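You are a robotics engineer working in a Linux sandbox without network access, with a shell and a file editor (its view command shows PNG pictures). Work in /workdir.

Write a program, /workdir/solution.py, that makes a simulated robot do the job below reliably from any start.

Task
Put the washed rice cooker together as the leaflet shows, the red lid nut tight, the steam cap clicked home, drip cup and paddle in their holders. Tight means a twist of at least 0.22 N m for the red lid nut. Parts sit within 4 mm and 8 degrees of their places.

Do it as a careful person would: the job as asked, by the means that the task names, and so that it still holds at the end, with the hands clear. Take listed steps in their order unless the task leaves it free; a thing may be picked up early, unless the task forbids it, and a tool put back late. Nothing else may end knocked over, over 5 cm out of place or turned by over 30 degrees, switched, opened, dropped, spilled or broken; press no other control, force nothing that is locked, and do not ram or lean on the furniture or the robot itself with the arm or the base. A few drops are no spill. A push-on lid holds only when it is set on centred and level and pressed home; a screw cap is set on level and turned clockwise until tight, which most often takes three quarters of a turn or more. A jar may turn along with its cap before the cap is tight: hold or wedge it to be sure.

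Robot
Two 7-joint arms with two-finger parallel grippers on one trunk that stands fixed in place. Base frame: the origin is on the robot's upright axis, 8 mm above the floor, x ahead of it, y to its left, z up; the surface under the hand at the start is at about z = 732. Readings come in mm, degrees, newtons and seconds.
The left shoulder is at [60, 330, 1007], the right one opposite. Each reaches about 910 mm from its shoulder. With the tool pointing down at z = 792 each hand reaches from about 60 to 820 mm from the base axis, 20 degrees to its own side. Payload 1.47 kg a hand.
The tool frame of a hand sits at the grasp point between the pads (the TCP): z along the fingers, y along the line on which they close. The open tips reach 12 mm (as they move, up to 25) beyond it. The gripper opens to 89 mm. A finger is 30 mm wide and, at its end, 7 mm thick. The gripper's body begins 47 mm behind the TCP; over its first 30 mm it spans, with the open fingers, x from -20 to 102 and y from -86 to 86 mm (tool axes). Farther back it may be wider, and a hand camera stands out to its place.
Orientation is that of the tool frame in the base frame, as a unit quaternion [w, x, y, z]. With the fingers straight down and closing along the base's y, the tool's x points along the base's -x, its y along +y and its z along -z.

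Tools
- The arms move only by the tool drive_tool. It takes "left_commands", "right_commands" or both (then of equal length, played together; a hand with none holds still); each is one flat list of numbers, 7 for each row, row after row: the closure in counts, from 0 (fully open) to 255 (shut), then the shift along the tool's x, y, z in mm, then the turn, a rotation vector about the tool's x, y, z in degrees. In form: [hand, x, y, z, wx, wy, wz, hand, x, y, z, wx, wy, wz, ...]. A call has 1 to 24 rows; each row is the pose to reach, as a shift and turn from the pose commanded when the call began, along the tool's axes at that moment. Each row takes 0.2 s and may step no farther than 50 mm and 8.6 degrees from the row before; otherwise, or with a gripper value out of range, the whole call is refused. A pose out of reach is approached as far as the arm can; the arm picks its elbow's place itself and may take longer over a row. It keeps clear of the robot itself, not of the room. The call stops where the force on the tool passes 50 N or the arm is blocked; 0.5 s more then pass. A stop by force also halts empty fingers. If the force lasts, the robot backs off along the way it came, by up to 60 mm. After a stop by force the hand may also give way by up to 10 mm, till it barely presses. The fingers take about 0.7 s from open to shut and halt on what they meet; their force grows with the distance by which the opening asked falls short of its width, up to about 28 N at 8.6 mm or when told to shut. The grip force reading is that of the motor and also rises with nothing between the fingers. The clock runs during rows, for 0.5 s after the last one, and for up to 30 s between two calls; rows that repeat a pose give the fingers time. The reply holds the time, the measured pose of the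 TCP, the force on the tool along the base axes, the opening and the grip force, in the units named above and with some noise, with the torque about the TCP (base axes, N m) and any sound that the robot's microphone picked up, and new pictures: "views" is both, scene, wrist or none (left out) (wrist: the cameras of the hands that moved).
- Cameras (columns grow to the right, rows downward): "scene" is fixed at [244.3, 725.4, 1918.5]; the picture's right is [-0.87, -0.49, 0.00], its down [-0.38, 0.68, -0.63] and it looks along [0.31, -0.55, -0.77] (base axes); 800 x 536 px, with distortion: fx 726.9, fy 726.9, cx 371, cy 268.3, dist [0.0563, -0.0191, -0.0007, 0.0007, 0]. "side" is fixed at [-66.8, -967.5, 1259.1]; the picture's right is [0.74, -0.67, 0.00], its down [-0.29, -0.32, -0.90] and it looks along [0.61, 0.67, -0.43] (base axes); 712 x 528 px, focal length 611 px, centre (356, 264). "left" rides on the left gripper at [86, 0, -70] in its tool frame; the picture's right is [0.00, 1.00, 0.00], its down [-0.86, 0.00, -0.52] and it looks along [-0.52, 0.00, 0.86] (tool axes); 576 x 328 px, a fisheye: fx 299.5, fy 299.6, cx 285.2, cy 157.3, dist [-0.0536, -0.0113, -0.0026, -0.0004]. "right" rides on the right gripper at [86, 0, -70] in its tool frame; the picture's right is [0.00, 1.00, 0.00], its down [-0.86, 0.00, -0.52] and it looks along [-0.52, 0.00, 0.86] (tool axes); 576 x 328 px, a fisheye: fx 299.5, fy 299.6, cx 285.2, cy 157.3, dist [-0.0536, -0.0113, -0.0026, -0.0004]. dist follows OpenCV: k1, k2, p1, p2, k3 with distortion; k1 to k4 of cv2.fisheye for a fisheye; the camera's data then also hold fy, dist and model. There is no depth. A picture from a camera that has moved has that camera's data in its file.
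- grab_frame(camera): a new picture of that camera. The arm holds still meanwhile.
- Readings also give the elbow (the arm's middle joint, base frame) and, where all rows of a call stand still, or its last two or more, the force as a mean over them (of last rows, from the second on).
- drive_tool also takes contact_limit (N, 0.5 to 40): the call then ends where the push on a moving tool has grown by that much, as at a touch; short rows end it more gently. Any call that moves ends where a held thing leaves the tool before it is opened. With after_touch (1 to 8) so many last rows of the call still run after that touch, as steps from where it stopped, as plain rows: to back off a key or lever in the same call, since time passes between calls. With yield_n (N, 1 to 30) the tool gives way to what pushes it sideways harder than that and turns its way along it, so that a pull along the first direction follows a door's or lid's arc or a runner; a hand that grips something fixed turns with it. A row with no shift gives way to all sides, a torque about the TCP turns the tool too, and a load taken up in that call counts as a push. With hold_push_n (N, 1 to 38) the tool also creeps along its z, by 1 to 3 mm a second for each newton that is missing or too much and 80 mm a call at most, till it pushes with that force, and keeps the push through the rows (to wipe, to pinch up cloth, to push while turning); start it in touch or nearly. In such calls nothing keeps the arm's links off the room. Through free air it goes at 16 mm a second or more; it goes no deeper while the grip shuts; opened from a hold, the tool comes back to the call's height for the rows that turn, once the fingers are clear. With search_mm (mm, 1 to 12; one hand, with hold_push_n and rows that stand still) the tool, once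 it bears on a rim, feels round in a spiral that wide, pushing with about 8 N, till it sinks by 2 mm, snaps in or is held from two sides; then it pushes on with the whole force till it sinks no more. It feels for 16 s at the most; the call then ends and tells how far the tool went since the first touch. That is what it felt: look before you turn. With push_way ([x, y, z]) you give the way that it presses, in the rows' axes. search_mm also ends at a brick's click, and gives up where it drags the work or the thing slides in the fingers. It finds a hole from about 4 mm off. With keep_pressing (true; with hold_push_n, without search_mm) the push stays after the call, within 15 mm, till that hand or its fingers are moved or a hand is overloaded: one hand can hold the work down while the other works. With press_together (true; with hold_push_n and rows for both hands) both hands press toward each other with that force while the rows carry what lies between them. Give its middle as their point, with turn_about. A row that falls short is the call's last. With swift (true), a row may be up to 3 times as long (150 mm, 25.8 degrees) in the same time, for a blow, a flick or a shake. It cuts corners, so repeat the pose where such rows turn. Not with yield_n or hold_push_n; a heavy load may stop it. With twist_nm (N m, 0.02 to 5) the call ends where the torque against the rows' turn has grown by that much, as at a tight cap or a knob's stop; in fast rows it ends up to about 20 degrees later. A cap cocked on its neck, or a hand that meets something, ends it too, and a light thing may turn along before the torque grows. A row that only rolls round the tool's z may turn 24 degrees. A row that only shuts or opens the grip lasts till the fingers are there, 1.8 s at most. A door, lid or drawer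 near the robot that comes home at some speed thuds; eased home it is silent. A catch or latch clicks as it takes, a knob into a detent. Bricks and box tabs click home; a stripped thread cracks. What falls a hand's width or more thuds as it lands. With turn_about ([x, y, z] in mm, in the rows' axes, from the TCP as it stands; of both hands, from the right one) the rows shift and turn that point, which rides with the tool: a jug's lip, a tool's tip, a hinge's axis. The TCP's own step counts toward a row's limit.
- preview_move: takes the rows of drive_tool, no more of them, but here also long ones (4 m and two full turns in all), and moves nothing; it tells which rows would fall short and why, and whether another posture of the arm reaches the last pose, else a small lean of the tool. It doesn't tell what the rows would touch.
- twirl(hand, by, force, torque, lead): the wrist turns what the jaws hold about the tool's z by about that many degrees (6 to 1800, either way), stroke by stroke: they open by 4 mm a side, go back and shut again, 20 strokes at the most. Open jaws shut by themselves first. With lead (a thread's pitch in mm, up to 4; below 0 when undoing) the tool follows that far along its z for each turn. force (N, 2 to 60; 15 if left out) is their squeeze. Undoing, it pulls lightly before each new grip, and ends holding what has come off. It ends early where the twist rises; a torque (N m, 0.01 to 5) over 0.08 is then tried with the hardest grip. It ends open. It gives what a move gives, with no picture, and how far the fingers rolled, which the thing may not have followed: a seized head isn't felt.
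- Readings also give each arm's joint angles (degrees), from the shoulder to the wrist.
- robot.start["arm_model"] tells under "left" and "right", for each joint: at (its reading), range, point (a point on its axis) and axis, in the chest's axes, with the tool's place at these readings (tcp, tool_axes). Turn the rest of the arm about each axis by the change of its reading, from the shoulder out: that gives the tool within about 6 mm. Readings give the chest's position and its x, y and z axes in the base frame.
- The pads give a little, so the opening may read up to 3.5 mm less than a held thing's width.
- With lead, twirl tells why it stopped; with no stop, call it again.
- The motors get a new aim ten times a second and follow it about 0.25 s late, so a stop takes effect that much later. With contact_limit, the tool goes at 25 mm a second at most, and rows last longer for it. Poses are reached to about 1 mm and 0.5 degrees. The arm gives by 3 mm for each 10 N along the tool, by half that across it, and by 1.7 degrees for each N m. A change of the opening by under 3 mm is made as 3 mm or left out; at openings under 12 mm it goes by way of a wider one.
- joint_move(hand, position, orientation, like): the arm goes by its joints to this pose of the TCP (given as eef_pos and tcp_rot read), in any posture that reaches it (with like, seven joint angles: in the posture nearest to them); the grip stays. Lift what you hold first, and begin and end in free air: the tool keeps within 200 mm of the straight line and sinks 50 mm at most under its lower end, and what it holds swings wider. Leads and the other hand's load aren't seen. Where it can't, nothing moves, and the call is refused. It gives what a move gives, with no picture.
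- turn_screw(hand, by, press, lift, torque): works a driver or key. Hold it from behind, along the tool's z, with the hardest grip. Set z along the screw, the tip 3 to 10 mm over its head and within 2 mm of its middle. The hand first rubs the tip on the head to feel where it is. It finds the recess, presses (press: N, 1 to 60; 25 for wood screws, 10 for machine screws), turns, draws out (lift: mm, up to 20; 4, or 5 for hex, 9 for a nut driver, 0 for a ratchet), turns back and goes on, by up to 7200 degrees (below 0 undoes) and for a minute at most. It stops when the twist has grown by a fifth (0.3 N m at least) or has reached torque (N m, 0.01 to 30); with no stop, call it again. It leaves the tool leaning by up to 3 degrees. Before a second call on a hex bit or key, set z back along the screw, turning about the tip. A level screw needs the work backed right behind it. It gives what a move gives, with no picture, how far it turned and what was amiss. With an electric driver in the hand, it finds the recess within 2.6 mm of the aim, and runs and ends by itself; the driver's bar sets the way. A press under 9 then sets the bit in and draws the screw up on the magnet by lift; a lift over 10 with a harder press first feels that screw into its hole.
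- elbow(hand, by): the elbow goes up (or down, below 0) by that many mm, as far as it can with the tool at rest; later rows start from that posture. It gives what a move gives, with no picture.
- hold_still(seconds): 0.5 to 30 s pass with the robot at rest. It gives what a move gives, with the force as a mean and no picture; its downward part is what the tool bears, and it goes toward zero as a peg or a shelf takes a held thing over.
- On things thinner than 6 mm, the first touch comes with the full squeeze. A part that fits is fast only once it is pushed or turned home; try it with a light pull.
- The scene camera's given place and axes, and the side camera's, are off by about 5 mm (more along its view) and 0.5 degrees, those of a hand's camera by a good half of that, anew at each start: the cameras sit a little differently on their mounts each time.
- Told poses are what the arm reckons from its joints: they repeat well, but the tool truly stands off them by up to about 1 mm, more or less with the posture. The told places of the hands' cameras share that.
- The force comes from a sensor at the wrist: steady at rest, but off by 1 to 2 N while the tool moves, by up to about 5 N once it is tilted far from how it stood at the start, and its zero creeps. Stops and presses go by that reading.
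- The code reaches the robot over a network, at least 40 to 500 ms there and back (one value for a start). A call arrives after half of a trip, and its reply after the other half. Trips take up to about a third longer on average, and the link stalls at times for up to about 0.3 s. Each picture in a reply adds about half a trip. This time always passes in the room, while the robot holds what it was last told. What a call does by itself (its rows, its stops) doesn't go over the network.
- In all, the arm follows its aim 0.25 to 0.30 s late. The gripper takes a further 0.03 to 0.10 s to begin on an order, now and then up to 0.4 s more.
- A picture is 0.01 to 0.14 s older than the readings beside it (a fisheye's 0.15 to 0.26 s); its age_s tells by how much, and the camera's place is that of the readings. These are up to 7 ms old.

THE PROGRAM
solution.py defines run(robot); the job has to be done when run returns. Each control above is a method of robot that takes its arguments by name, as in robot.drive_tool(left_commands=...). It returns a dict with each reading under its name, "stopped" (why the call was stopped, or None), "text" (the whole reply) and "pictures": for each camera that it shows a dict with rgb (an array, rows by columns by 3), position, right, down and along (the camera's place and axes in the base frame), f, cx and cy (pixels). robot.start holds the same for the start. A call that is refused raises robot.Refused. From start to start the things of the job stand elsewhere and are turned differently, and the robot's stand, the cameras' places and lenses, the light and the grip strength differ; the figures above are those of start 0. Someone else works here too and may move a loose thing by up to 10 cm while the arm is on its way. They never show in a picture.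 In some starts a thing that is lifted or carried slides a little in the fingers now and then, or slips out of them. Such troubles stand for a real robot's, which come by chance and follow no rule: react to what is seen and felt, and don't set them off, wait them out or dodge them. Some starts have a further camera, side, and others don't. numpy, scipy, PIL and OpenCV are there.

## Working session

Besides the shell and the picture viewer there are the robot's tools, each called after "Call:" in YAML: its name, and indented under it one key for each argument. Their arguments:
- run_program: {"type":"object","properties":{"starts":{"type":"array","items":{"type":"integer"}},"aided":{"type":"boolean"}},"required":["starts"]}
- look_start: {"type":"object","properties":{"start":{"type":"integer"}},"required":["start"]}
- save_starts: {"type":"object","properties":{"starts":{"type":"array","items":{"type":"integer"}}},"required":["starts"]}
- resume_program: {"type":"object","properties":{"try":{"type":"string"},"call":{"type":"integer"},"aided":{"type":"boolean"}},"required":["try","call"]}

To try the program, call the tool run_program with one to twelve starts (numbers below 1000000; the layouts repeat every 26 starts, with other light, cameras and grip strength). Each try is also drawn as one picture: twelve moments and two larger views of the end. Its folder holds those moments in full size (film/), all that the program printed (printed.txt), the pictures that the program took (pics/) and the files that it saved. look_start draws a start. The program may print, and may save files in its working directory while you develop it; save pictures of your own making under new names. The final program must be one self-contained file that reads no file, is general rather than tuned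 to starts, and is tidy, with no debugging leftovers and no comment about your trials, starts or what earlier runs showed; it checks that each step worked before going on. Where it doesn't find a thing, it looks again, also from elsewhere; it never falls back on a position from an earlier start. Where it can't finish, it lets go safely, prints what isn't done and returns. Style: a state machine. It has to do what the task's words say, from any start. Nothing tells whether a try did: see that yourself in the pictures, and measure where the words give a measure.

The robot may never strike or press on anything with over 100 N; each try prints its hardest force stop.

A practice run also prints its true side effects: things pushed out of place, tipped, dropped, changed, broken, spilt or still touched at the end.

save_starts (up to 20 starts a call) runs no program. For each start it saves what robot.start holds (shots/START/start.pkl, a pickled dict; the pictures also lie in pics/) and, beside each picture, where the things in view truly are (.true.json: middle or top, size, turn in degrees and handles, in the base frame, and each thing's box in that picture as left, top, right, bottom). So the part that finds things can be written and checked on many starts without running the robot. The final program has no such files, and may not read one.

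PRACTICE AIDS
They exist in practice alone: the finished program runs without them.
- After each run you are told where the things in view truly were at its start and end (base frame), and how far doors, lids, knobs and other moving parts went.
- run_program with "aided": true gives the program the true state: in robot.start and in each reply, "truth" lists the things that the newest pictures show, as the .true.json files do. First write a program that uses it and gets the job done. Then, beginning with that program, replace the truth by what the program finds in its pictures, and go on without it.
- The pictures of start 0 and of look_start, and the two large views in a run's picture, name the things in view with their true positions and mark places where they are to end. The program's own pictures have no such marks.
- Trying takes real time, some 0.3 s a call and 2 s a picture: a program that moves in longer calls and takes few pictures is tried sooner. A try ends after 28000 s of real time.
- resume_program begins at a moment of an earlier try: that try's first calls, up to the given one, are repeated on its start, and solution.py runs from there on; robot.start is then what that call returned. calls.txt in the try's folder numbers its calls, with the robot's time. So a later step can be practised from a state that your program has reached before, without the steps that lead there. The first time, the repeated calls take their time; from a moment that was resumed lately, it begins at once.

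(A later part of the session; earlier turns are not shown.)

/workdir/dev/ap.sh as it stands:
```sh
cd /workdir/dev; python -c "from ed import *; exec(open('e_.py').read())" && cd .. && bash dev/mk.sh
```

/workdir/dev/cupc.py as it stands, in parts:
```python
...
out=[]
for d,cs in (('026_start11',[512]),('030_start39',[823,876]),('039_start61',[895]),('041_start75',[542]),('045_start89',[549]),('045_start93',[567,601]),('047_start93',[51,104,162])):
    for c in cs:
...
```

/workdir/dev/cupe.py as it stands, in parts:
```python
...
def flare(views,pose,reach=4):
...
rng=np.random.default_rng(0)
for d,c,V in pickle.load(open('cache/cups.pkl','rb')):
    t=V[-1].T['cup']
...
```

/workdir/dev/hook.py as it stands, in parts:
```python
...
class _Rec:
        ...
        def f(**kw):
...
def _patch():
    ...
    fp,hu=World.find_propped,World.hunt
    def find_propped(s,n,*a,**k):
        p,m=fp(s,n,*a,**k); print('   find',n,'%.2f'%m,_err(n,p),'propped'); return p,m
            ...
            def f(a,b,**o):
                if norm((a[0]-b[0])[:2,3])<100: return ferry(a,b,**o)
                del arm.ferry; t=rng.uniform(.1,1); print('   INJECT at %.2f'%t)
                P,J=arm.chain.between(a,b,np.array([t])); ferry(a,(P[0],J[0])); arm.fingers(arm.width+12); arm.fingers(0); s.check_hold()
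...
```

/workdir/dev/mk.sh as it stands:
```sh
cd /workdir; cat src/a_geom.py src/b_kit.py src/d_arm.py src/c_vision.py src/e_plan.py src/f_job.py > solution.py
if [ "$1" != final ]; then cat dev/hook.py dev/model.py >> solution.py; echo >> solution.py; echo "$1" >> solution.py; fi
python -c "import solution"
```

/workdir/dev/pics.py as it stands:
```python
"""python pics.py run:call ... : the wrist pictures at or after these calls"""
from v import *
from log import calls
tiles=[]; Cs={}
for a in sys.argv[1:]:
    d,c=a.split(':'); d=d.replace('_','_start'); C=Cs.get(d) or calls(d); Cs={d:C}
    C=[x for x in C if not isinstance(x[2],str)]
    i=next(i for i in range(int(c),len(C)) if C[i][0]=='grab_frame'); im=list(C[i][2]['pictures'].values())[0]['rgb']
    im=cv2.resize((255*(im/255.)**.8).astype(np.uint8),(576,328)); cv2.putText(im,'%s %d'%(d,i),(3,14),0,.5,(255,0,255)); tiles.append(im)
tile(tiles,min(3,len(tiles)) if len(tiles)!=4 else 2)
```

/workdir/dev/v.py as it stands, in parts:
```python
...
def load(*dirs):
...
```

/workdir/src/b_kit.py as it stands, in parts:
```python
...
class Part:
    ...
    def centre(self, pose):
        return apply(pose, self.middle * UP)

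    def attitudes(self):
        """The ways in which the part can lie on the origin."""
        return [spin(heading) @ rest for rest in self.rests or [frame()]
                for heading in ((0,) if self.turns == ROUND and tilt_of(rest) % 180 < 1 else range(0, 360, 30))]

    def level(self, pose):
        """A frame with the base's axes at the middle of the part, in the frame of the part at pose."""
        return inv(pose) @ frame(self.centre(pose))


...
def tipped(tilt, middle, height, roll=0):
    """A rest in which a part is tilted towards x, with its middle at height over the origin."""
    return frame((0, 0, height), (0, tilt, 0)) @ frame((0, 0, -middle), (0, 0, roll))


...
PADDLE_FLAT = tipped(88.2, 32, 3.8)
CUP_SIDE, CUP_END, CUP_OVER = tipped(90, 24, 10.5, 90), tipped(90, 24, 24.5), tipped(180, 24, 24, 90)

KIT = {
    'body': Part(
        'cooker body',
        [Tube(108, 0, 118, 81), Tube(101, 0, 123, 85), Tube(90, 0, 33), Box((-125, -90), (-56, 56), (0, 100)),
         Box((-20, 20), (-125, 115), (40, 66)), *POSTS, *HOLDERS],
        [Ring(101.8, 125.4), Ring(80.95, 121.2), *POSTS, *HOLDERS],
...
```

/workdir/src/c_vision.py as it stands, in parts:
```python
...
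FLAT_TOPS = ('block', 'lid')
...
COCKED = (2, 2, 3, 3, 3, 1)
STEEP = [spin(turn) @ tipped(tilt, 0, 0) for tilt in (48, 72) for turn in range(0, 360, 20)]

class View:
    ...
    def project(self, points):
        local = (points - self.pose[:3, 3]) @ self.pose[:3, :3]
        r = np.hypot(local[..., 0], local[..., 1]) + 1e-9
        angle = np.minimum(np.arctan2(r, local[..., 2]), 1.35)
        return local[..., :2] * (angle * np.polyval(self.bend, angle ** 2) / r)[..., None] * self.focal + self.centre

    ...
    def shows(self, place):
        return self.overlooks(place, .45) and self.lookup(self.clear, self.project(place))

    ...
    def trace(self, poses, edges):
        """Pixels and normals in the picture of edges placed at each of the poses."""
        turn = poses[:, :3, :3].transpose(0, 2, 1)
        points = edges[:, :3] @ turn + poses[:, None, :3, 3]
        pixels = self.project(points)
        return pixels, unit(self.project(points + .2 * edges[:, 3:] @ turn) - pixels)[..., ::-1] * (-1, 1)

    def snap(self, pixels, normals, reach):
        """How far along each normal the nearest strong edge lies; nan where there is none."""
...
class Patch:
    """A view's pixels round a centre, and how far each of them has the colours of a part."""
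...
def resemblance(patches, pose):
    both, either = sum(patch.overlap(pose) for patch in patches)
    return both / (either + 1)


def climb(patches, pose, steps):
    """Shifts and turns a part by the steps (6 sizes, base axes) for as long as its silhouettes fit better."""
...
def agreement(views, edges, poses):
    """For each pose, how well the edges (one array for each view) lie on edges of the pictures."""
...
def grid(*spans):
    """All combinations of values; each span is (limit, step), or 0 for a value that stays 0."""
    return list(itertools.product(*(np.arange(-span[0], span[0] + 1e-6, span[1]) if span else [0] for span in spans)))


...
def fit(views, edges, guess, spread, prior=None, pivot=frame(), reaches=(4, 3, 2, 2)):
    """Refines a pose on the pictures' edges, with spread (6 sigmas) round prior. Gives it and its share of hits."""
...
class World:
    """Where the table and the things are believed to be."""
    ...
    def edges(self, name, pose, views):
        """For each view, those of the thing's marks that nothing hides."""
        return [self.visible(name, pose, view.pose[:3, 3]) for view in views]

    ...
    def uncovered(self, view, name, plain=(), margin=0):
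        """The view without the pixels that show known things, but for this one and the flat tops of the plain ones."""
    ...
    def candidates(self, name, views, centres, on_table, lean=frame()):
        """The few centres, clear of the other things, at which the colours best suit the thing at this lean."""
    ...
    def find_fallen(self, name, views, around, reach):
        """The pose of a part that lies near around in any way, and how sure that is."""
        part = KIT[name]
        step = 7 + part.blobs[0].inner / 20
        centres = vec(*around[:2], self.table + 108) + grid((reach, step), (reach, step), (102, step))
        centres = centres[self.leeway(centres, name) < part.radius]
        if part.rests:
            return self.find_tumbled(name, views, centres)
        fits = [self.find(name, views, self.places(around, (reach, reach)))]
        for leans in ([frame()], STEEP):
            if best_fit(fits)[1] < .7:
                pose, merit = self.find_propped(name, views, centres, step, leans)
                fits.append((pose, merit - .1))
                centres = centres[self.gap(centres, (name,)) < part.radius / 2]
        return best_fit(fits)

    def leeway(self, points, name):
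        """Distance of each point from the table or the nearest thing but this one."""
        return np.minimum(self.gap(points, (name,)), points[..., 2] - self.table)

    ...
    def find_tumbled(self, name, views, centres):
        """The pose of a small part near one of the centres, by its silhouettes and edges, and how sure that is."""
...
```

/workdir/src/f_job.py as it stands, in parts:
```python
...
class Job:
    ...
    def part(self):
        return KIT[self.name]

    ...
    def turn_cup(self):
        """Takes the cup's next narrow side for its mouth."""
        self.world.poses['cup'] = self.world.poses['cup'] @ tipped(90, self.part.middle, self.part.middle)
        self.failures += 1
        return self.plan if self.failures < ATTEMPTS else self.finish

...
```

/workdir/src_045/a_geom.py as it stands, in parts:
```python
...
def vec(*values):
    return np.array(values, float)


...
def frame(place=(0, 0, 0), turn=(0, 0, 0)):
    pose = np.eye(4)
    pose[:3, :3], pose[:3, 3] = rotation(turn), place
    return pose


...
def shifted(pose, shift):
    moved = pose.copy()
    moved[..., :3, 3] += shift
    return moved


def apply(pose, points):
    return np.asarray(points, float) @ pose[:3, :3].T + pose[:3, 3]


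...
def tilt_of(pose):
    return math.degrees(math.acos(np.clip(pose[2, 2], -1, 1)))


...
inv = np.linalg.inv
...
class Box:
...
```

```bash
cd /workdir/dev; cat > e_.py <<'E'
sub('c','''    def find_propped(''','''    def flare(self, views, pose):
        """How far the outline of a cup that lies flat widens towards the end that is its mouth at pose."""
        total = 0
        for view in views:
            for side in np.split(STRAIGHT_CUP.edges(apply(inv(pose), view.pose[:3, 3])), 2):
                (pixels,), (normals,) = view.trace(pose[None], side)
                outward = np.sign(normals[0] @ (pixels[0] - view.project(KIT['cup'].centre(pose))))
                offsets = outward * view.snap(pixels, normals, 4)
                total += np.median(np.nan_to_num(offsets[::-1] - offsets)[:len(side) // 3])
        return total

    def find_propped(''')
sub('c','''STEEP = [''','''STRAIGHT_CUP = Box((-24.2, 24.2), (-10.2, 10.2), (1, 47), 3.3, ways=(2,))
STEEP = [''')
sub('c','''        if part.rests:
            return self.find_tumbled(name, views, centres)
''','''        if part.rests:
            pose, merit = self.find_tumbled(name, views, centres)
            if name == 'cup' and merit > 0 and abs(pose[2, 1]) > .9:
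                above = [view for view in views if view.shows(part.centre(pose))]
                pose = max(pose @ CUP_TURNS, key=lambda turned: self.flare(above, turned))
            return pose, merit
''')
sub('b','''tipped(180, 24, 24, 90)
''','''tipped(180, 24, 24, 90)
CUP_TURNS = [tipped(angle, 24, 24) for angle in (0, 90, 180, 270)]
''')
sub('f',"@ tipped(90, self.part.middle, self.part.middle)","@ CUP_TURNS[1]")
E
bash ap.sh; cat ft.py | head -30; timeout 300 python -u pics.py 045_89:496 045_89:502 045_89:505 045_89:543 045_89:546 045_89:577 045_89:580 045_89:583
```

```text
"""fallen-part finder on logged searches: python ft.py run ..."""
from v import *
from crops import views_of
import re
MID={'body':(-8.5,2.5,74.5),'plate':(9.5,0,26.5),'pot':(0,0,56),'insert':(0,0,31),'gasket':(0,0,7),'lid':(0,0,20),'nut':(0,0,12),'cap':(0,0,13),'pin':(0,0,15),'weight':(0,0,13),'paddle':(0,0,82.5),'cup':(0,0,24),'block':(0,0,21)}
def cases(d):
    f=f'cache/ft_{d}.pkl'; txt=open(f'/workdir/runs/{d}/printed.txt').read()
    S=re.findall(r"== (\w+) \['(\w+)'\] call (\d+)",txt); spans=[(n,int(c),int(S[i+1][2]) if i+1<len(S) else 10**6) for i,(k,n,c) in enumerate(S) if k=='search']
    from log import calls
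    T={SHORT[t['name']]:t for t in calls(d)[0][2]['truth'] if t['name'] in SHORT}; V=views_of(d); seen=set()
    for v in V: T.update(v.T); v.A=dict(T)
    for n,a,b in spans:
        vs=[v for v in V if a<int(v.name)<=b]
        for i in range(0,len(vs),3):
            g=vs[i:i+3]; T=g[-1].A; key=(n,tuple(T[n]['centre']),tuple((g[0].pose[:3,3]/20).round()))
            if key in seen or len(g)<2: continue
            seen.add(key); w=World(); w.table=T['body']['foot_top_z'][0]
            for m,t in T.items():
                if t['tilt']<10 and m!=n: w.poses[m]=frame((*t['centre'][:2],t['foot_top_z'][0]),(0,0,t['yaw']+90))@frame(-vec(*MID[m])*(1,1,0))
                elif m!=n: w.poses[m]=frame(t['centre'])@frame(-vec(*MID[m]))
            if 'block' not in w.poses:
                t=V[0].A['paddle']; w.poses['block']=frame((*t['centre'][:2],t['foot_top_z'][0]),(0,0,t['yaw']+90))@inv(KIT['paddle'].on_block)
            ax=g[0].pose; around=ax[:3,3]+ax[:3,2]*(w.table+20-ax[2,3])/ax[2,2]
            yield n,g,w,around,T[n]
if __name__=='__main__':
    tiles=[]; only=[a for a in sys.argv[1:] if a in KIT]
    for d in sys.argv[1:]:
        if d in KIT: continue
        for n,g,w,around,t in cases(d.replace('_','_start')):
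            if only and n not in only: continue
```

View /workdir/dev/a.png

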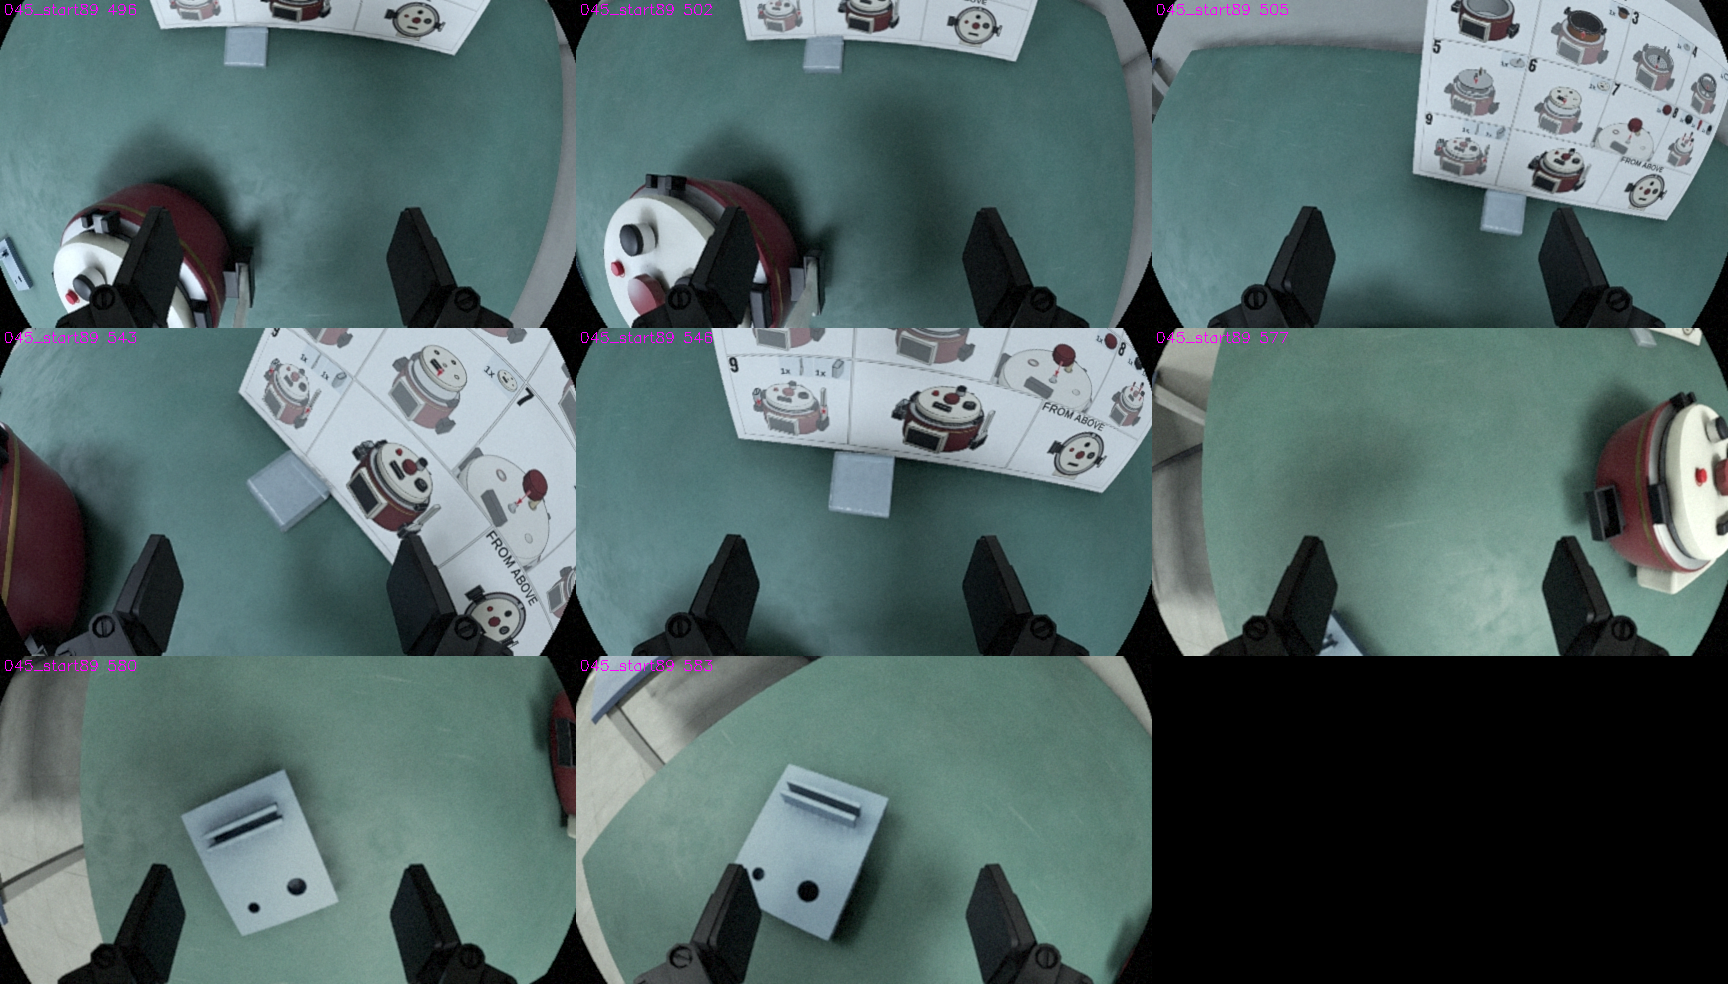

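```bash
cd /workdir/dev; cat > cupf.py <<'E'
from v import *
d,c,V=[x for x in pickle.load(open('cache/cups.pkl','rb')) if x[0]=='045_start89'][0]
t=V[-1].T['cup']; w=World(); w.table=t['foot_top_z'][0]+1; part=KIT['cup']; name='cup'; T=vec(*t['centre'])
step=7.35; centres = vec(*T[:2], w.table + 108) + grid((35, step), (35, step), (102, step)); centres = centres[w.leeway(centres, name) < part.radius]
true=frame((*T[:2],w.table),(0,0,t['yaw']))@CUP_SIDE
for centre,s in w.candidates(name,V,centres,False):
    patches=[Patch(v,part,centre) for v in V]; print(centre-T,s,'true',resemblance(patches,true),agreement(V,w.edges(name,true,V),true[None]))
    rough=[climb(patches, shifted(pose, centre - part.centre(pose)), (3, 3, 3, 0, 0, 0)) for pose in part.attitudes()]
    for pose,r in sorted(rough,key=lambda f:-f[1])[:6]: print('   ',part.centre(pose)-T,'%.2f'%r,'%.0f %.1f'%(tilt_of(pose),pose[2,1]))
p,sh=fit(V,w.edges(name,true,V),true,(3,3,3,0,0,12),pivot=part.level(true)); print(sh,part.centre(p)-T,agreement(V,w.edges(name,p,V),p[None]))
E
timeout 500 python -u cupf.py
```

```text
[-12.95   9.1   -4.  ] 0.8333333333333334 true 0.4274312123590782 [0.29]
    [ 5.05 -2.9  14.  ] 0.55 90 1.0
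    [ 5.05  6.1  14.  ] 0.53 90 1.0
    [ 5.05  3.1  14.  ] 0.53 90 1.0
    [ 5.05  3.1  14.  ] 0.53 90 1.0
    [ 5.05 -2.9  14.  ] 0.52 90 1.0
    [ 5.05  3.1  14.  ] 0.51 90 1.0
[  1.75 -12.95  10.7 ] 0.7814039389292399 true 0.2765051759140253 [0.29]
    [19.75 -6.95 28.7 ] 0.51 90 1.0
    [19.75 -6.95 28.7 ] 0.50 90 1.0
    [19.75 -3.95 28.7 ] 0.48 90 1.0
    [19.75 -3.95 28.7 ] 0.48 90 1.0
    [19.75 -3.95 28.7 ] 0.47 90 1.0
    [19.75 -9.95 28.7 ] 0.47 90 1.0
[31.15 -5.6  10.7 ] 0.7075289752748277 true 0.0014776955278258664 [0.29]
    [49.15  0.4  28.7 ] 0.58 90 1.0
    [49.15  0.4  28.7 ] 0.56 90 1.0
    [49.15  0.4  28.7 ] 0.54 90 1.0
    [49.15  3.4  28.7 ] 0.53 90 1.0
    [46.15  0.4  28.7 ] 0.52 90 1.0
    [49.15  6.4  28.7 ] 0.52 90 1.0
[ 1.75 16.45 18.05] 0.6587064133750068 true 0.22426167286929863 [0.29]
    [19.75  1.45 36.05] 0.49 90 1.0
    [19.75  1.45 36.05] 0.48 90 1.0
    [19.75  4.45 36.05] 0.47 90 1.0
    [19.75  1.45 36.05] 0.47 90 1.0
    [19.75 -1.55 36.05] 0.47 90 1.0
    [19.75  4.45 36.05] 0.46 90 1.0
[16.45  9.1  -4.  ] 0.5993548631668091 true 0.10026377623748546 [0.29]
    [34.45 -2.9  14.  ] 0.51 90 1.0
    [34.45  0.1  14.  ] 0.50 90 1.0
    [34.45  3.1  14.  ] 0.50 90 1.0
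    [34.45  0.1  14.  ] 0.49 90 1.0
    [34.45  3.1  14.  ] 0.48 90 1.0
    [34.45  0.1  14.  ] 0.48 90 1.0
0.541871921182266 [ 1.15  0.51 -2.  ] [0.31]
```

```bash
cd /workdir/dev; cat > e_.py <<'E'
sub('c','''        views = [self.uncovered(view, name, FLAT_TOPS, 3) for view in views]
''','''        views = [self.uncovered(view, name, FLAT_TOPS * (name != 'cup'), 3) for view in views]  # all three are pale
''')
E
bash ap.sh; cd ..; bash dev/mk.sh "_PRE=True; _ONLY=ORDER[10:]; _DOUBT=True"
```

```text
(no output)
```

Call:
resume_program:
  try: "045_start93"
  call: 622
  aided: true

```text
start 93: the program ran to its end; ended at 1363 s after 151 calls; force stops 0; side effects: none; picture: runs/048_start93/film.png
truly, at the start (base frame, mm): rice cooker body middle [641.0, 22.0, 808.0], turned -82.0 degrees; inner pot middle [924.0, 248.0, 789.0], turned -76.0 degrees; steaming insert middle [661.0, 261.0, 764.0], turned -83.0 degrees; grey sealing gasket middle [651.0, -248.0, 740.0], turned -68.0 degrees; steel pressure plate middle [887.0, -204.0, 760.0], turned -77.0 degrees; cream lid shell middle [707.0, -471.0, 753.0], turned -84.0 degrees; pressure weight middle [593.0, 389.0, 746.0], turned -93.0 degrees; red float pin middle [554.0, 494.0, 753.0], turned -61.0 degrees; drip cup middle [934.0, -373.0, 757.0], turned -59.0 degrees; rice paddle middle [631.0, 507.0, 821.0], turned -61.0 degrees; red lid nut middle [535.0, 310.0, 745.0], turned -98.0 degrees; black steam cap middle [580.0, 457.0, 756.0], turned -61.0 degrees; draining block middle [601.0, 492.0, 754.0], turned -61.0 degrees
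truly, at the end (base frame, mm): rice cooker body middle [641.0, 22.0, 808.0], turned -82.0 degrees; inner pot middle [652.0, 21.0, 824.0], turned -83.0 degrees; grey sealing gasket middle [651.0, 21.0, 863.0], turned -45.0 degrees; steel pressure plate middle [660.0, 21.0, 891.0], turned -82.0 degrees; cream lid shell middle [650.0, 21.0, 893.0], turned -82.0 degrees; pressure weight middle [703.0, 27.0, 914.0], turned -85.0 degrees; red float pin middle [654.0, 74.0, 892.0], turned -154.0 degrees; drip cup middle [632.0, 147.0, 807.0], turned -82.0 degrees; rice paddle middle [668.0, -111.0, 846.0], turned 8.0 degrees; red lid nut middle [651.0, 20.0, 909.0], turned -84.0 degrees; black steam cap middle [669.0, -29.0, 898.0], turned -89.0 degrees; draining block middle [601.0, 491.0, 754.0], turned -61.0 degrees
```

```bash
cd /workdir; grep -v '^ *\.[0-9]' runs/048_start93/printed.txt | tr -s ' ' | cut -c1-110 | grep -v "find \(gasket\|lid\|pot\)\|== \(grasp\|carry\|approach\|plan\|set_down\)" | head -50; grep -A6 "== probe_cup" runs/048_start93/printed.txt | grep contact | tr -s ' ' | cut -c1-170
```

```text
== survey ['cup'] call 2 t 1049 cpu 1
== look_again ['cup'] call 27 t 1075 cpu 2
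 move right relay w 22 lean 30 cost 1.1 [ -1. 57. 1. 71. 17. 24. -30.] [ 53. 48. -2. 86. -29. 20. 48.]
 track approach cup 0.36 d [ 2.1 -9.7 0. ] [ 0. -0. -0.] err [ 2.1 -9.7 12. ] yaw -0.0 tilt 0.0/89 | prior err
Trouble: the drip cup is not where it was
== recover ['cup'] call 31 t 1085 cpu 6
== search ['cup'] call 32 t 1087 cpu 6
 move right relay w 49 lean -69 cost 12.8 [ 5. 70. -1. 47. -24. 48. 63.] [ 56. 49. -1. 88. -25. 22. 47.]
 track approach cup 0.78 d [0.5 0.9 0.5] [ 0. 0. -0.6] err [-1.4 2.1 -1.7] yaw 0.6 tilt 90.0/89 | prior err [-
== search ['cup'] call 68 t 1176 cpu 28
 track follow block 1.00 d [1.5 0.9 0.5] [ 0. 0. -0.1] err [0.9 1.5 0.5] yaw -0.1 tilt 0.0/0 | prior err [0. 0
 track sight cup 0.43 d [ 1.7 -0.3 0.1] [0. 0. 0.1] err [151.7 -93.6 63.1] yaw -81.9 tilt 0.0/89 | prior err [
 move right relay w 49 lean -35 cost 5.9 [ 67. 54. -2. 83. -79. 47. 125.] [ 1. 41. 0. 93. 18. 77. 23.]
 track approach cup 0.66 d [-0.9 -1.7 -0.4] [ 0. 0. -1.1] err [-0.7 -0.5 -1.2] yaw 0.1 tilt 90.0/89 | prior er
 move left seat w 50 lean 15 cost 1.5 [53. 54. -0. 70. -8. 43. 28.] [ 13. 29. 0. 101. 19. 47. -81.]
 track approach cup 0.87 d [ 1.5 -0.5 -0.1] [-0. -0. -0.1] err [ 0.7 0.6 -0.1] yaw -0.1 tilt 0.0/0 | prior err
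== probe_cup ['cup'] call 115 t 1301 cpu 53
 move left seat w 50 lean 15 cost 1.5 [53. 54. -0. 69. -8. 43. 27.] [ 13. 29. 0. 101. 19. 47. -81.]
 track approach cup 0.80 d [0. 0.2 0.1] [-0. -0. 0.] err [0.8 0.9 0.1] yaw -0.1 tilt 0.0/0 | prior err [ 0.7 0
== align ['cup'] call 133 t 1343 cpu 56
 track see_held cup 0.83 d [ 0.1 -0.1 -1. ] [-1.1 -0.2 -0.5] err [-0.5 0.9 0.4] yaw 0.6 tilt 1.2/0 | prior err
 track sight body 0.80 d [0.1 0.3 0.2] [ 0. -0. 0.] err [ 0. 0.3 -0.3] yaw 0.0 tilt 0.0/0 | prior err [ 0. 0. 
== lower ['cup'] call 135 t 1344 cpu 56
== release ['cup'] call 140 t 1351 cpu 56
== check ['cup'] call 142 t 1354 cpu 56
 track sight cup 0.90 d [ 0.1 0.2 -0.2] [-0. -0. -0.3] err [-0.1 0.6 0. ] yaw -0.2 tilt 0.0/0 | prior err [-0.
== advance ['cup'] call 144 t 1355 cpu 56
The drip cup is in place.
== inspect ['lid'] call 144 t 1355 cpu 56
 track sight body 0.85 d [ 0.8 -0.3 -0.6] [-0. -0. -0.] err [ 0.9 0.1 -0.9] yaw -0.0 tilt 0.0/0 | prior err [ 
 track sight lid 0.95 d [-0.3 0.1 -0.4] [-0. -0. 0.1] err [ 0.6 0.2 -0.9] yaw 0.1 tilt 0.0/0 | prior err [ 0.9
 INSP lid est [-0. 0.3] tilt 0.0 true [0.3 0.3] 0
== finish [] call 149 t 1361 cpu 57
END [] t1363 paddle 3.0/1
 
 .118 l [ 0. -6.8 0. 10.9 -0. 0. -0. ] {'contact_limit': 3} [ 570.2 -237.7 791.6] F [ 0.1 -0.1 1.1] T-0.01 w 88.9 
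```

```bash
cd /workdir; bash dev/mk.sh "_PRE=True; _ONLY=ORDER[10:]; _DOUBT=True; _F=World.flare; World.flare=lambda *a:-_F(*a)"
```

```text
(no output)
```

Call:
resume_program:
  try: "045_start93"
  call: 622
  aided: true

```text
start 93: the program ran to its end; ended at 1538 s after 240 calls; force stops 0; side effects: none; picture: runs/049_start93/film.png
truly, at the start (base frame, mm): rice cooker body middle [641.0, 22.0, 808.0], turned -82.0 degrees; inner pot middle [924.0, 248.0, 789.0], turned -76.0 degrees; steaming insert middle [661.0, 261.0, 764.0], turned -83.0 degrees; grey sealing gasket middle [651.0, -248.0, 740.0], turned -68.0 degrees; steel pressure plate middle [887.0, -204.0, 760.0], turned -77.0 degrees; cream lid shell middle [707.0, -471.0, 753.0], turned -84.0 degrees; pressure weight middle [593.0, 389.0, 746.0], turned -93.0 degrees; red float pin middle [554.0, 494.0, 753.0], turned -61.0 degrees; drip cup middle [934.0, -373.0, 757.0], turned -59.0 degrees; rice paddle middle [631.0, 507.0, 821.0], turned -61.0 degrees; red lid nut middle [535.0, 310.0, 745.0], turned -98.0 degrees; black steam cap middle [580.0, 457.0, 756.0], turned -61.0 degrees; draining block middle [601.0, 492.0, 754.0], turned -61.0 degrees
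truly, at the end (base frame, mm): rice cooker body middle [641.0, 22.0, 808.0], turned -82.0 degrees; inner pot middle [652.0, 21.0, 824.0], turned -83.0 degrees; grey sealing gasket middle [651.0, 21.0, 863.0], turned -45.0 degrees; steel pressure plate middle [660.0, 21.0, 891.0], turned -82.0 degrees; cream lid shell middle [650.0, 21.0, 893.0], turned -82.0 degrees; pressure weight middle [703.0, 27.0, 914.0], turned -85.0 degrees; red float pin middle [654.0, 74.0, 892.0], turned -154.0 degrees; drip cup middle [632.0, 148.0, 807.0], turned -82.0 degrees; rice paddle middle [668.0, -111.0, 846.0], turned 8.0 degrees; red lid nut middle [651.0, 20.0, 909.0], turned -84.0 degrees; black steam cap middle [669.0, -29.0, 898.0], turned -89.0 degrees; draining block middle [601.0, 491.0, 754.0], turned -61.0 degrees
```

```bash
cd /workdir; grep -v '^ *\.[0-9]' runs/049_start93/printed.txt | tr -s ' ' | cut -c1-110 | grep -v "find \(gasket\|lid\|pot\)\|== \(grasp\|carry\|approach\|plan\|set_down\)" | tail -n +9 | head -50; grep -A8 "== probe_cup" runs/049_start93/printed.txt | grep contact | tr -s ' ' | cut -c1-150
```

```text
 track approach cup 0.69 d [ 0.7 -0.4 -0.1] [ 0. 0. -1.7] err [-1.2 0.9 -2.3] yaw -0.4 tilt 90.0/89 | prior er
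== search ['cup'] call 69 t 1184 cpu 29
 track follow block 1.00 d [1.4 0.7 0.4] [ 0. 0. -0.4] err [0.9 1.3 0.4] yaw -0.4 tilt 0.0/0 | prior err [0. 0
 track sight cup 0.38 d [1.8 0. 0.1] [0. 0. 0.1] err [153.7 -94.3 63.1] yaw 7.1 tilt 0.0/89 | prior err [152. 
 move left relay w 49 lean -35 cost 6.0 [ -12. 29. -0. 127. 64. 63. -154.] [ 9. 39. 0. 96. 5. 80. 6.]
 track approach cup 0.49 d [-1. -0.3 0.2] [-0. 0. 1.4] err [-0.7 -0.4 -0.8] yaw 0.0 tilt 90.0/89 | prior err [
 move left seat w 50 lean 0 cost 1.2 [ 12. 11. -0. 136. 0. 33. 12.] [ 17. 32. -0. 94. 0. 54. 115.]
 track approach cup 0.44 d [1.2 0.1 0.2] [-0. -0. -0.4] err [ 1. -1.9 13.2] yaw 88.6 tilt 0.0/89 stale | prior
== probe_cup ['cup'] call 116 t 1288 cpu 56
== turn_cup ['cup'] call 122 t 1298 cpu 56
 move left relay w 22 lean 45 cost 4.0 [ 34. 30. -0. 114. -39. 69. -31.] [ 60. 47. -1. 85. -53. 61. 122.]
 track approach cup 0.46 d [-0.4 -1.3 -0.1] [0. 0. 1.8] err [ 0.6 -1.2 0.1] yaw 43.1 tilt 90.0/180 | prior err
Trouble: the drip cup is not where it was
== recover ['cup'] call 126 t 1311 cpu 65
== search ['cup'] call 127 t 1313 cpu 65
 track follow block 0.98 d [1.5 0.2 0.6] [-0. 0. -0.5] err [1.2 0.9 0.6] yaw -0.5 tilt 0.0/0 | prior err [0. 0
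 track sight cup 0.30 d [1.2 1. 0.2] [-0. 0. 0.] err [153. -91.4 50.2] yaw -82.0 tilt 0.0/180 | prior err [152
 move left relay w 21 lean -125 cost 5.7 [ 35. 35. -0. 111. -44. 77. 152.] [ 9. 40. 0. 95. 5. 80. 6.]
 track approach cup 0.71 d [0.1 0.3 0.1] [-0. 0. 0.3] err [ 0.6 0.7 -0.1] yaw 0.1 tilt 180.0/180 | prior err [
 move right relay w 22 lean 45 cost 5.3 [ 66. 48. -1. 86. -65. 44. -66.] [ 46. 43. 3. 95. 78. 27. -110.]
 track approach cup 0.62 d [0.2 0.6 0.1] [0. 0. 0.7] err [-0.2 1.2 -0.4] yaw -27.3 tilt 90.0/89 | prior err [-
 move left seat w 50 lean 0 cost 1.2 [ 12. 11. -0. 136. 0. 33. 12.] [ 17. 32. -0. 94. 0. 54. 115.]
 track approach cup 0.70 d [-0. -1.2 0.3] [ 0. -0. -0.1] err [0.4 1. 0.3] yaw -0.1 tilt 0.0/0 | prior err [0.5
== probe_cup ['cup'] call 204 t 1480 cpu 104
 move left seat w 50 lean 0 cost 1.2 [ 12. 11. -0. 136. 0. 33. 12.] [ 17. 32. -0. 94. 0. 54. 115.]
 track approach cup 0.72 d [-0. -0.2 0.1] [-0. -0. 0.] err [0.4 0.8 0.5] yaw -0.1 tilt 0.0/0 | prior err [0.4 
== align ['cup'] call 221 t 1515 cpu 106
 track see_held cup 0.75 d [0.2 0.1 0.3] [-0.3 -0.1 -0.2] err [ 0.1 0.3 -0. ] yaw 0.3 tilt 0.2/0 | prior err [
 hunt cup 0.77 err [ 0.2 0.3 -0.1] yaw 0.4 tilt 0.5/0
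 track sight body 0.72 d [ 0.2 0.8 -0.1] [-0. 0. -0.1] err [ 0.1 0.8 -0.6] yaw -0.1 tilt 0.0/0 | prior err [ 0
== lower ['cup'] call 223 t 1516 cpu 106
== release ['cup'] call 229 t 1524 cpu 107
== check ['cup'] call 231 t 1527 cpu 107
 track sight body 0.76 d [-0.2 0.2 -0.1] [-0. -0. -0.1] err [-0.1 1. -0.6] yaw -0.2 tilt 0.0/0 | prior err [ 0
 track sight cup 1.00 d [-0.2 0.4 -0.3] [-0. -0. -0.3] err [ 0. 0.6 -0.3] yaw -0.4 tilt 0.0/0 | prior err [ 0.
== advance ['cup'] call 233 t 1528 cpu 107
The drip cup is in place.
== inspect ['lid'] call 233 t 1528 cpu 107
 track sight body 0.86 d [ 1. -0.9 -0.1] [-0. 0. 0.1] err [ 1. 0.2 -0.7] yaw -0.0 tilt 0.0/0 | prior err [-0.1
 track sight lid 0.90 d [-0.2 -0.1 -0.4] [-0. -0. 0.1] err [ 0.8 0.1 -0.6] yaw 0.0 tilt 0.0/0 | prior err [ 1.
 INSP lid est [0.1 0.2] tilt 0.0 true [0.3 0.3] 0
== finish [] call 238 t 1535 cpu 107
END [] t1538 paddle 3.0/1
 
 .120 l [ 0. -6.8 -0. 10.8 0. -0. 0. ] {'contact_limit': 3} [527.6 225.4 799.2] F [0.1 0.2 0.6] T-0.02 w 88.9 stopped in row 6 (left hand): the force 
 .121 l [ 0. -4. -0. 6.5 -0. -0. -0. ] {'contact_limit': 3} [527.5 225.4 799.1] F [0.1 0.2 0.7] T-0.02 w 88.9 stopped in row 3 (left hand): the force 
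 .208 l [ 0. -6.7 -0. 10.7 0. -0. -0. ] {'contact_limit': 3} [526.2 223.9 792.2] F [ 0.3 -0.1 0.3] T-0.04 w 88.9 
```

```bash
cd /workdir; bash dev/mk.sh; cp -r src src_050
```

```text
(no output)
```

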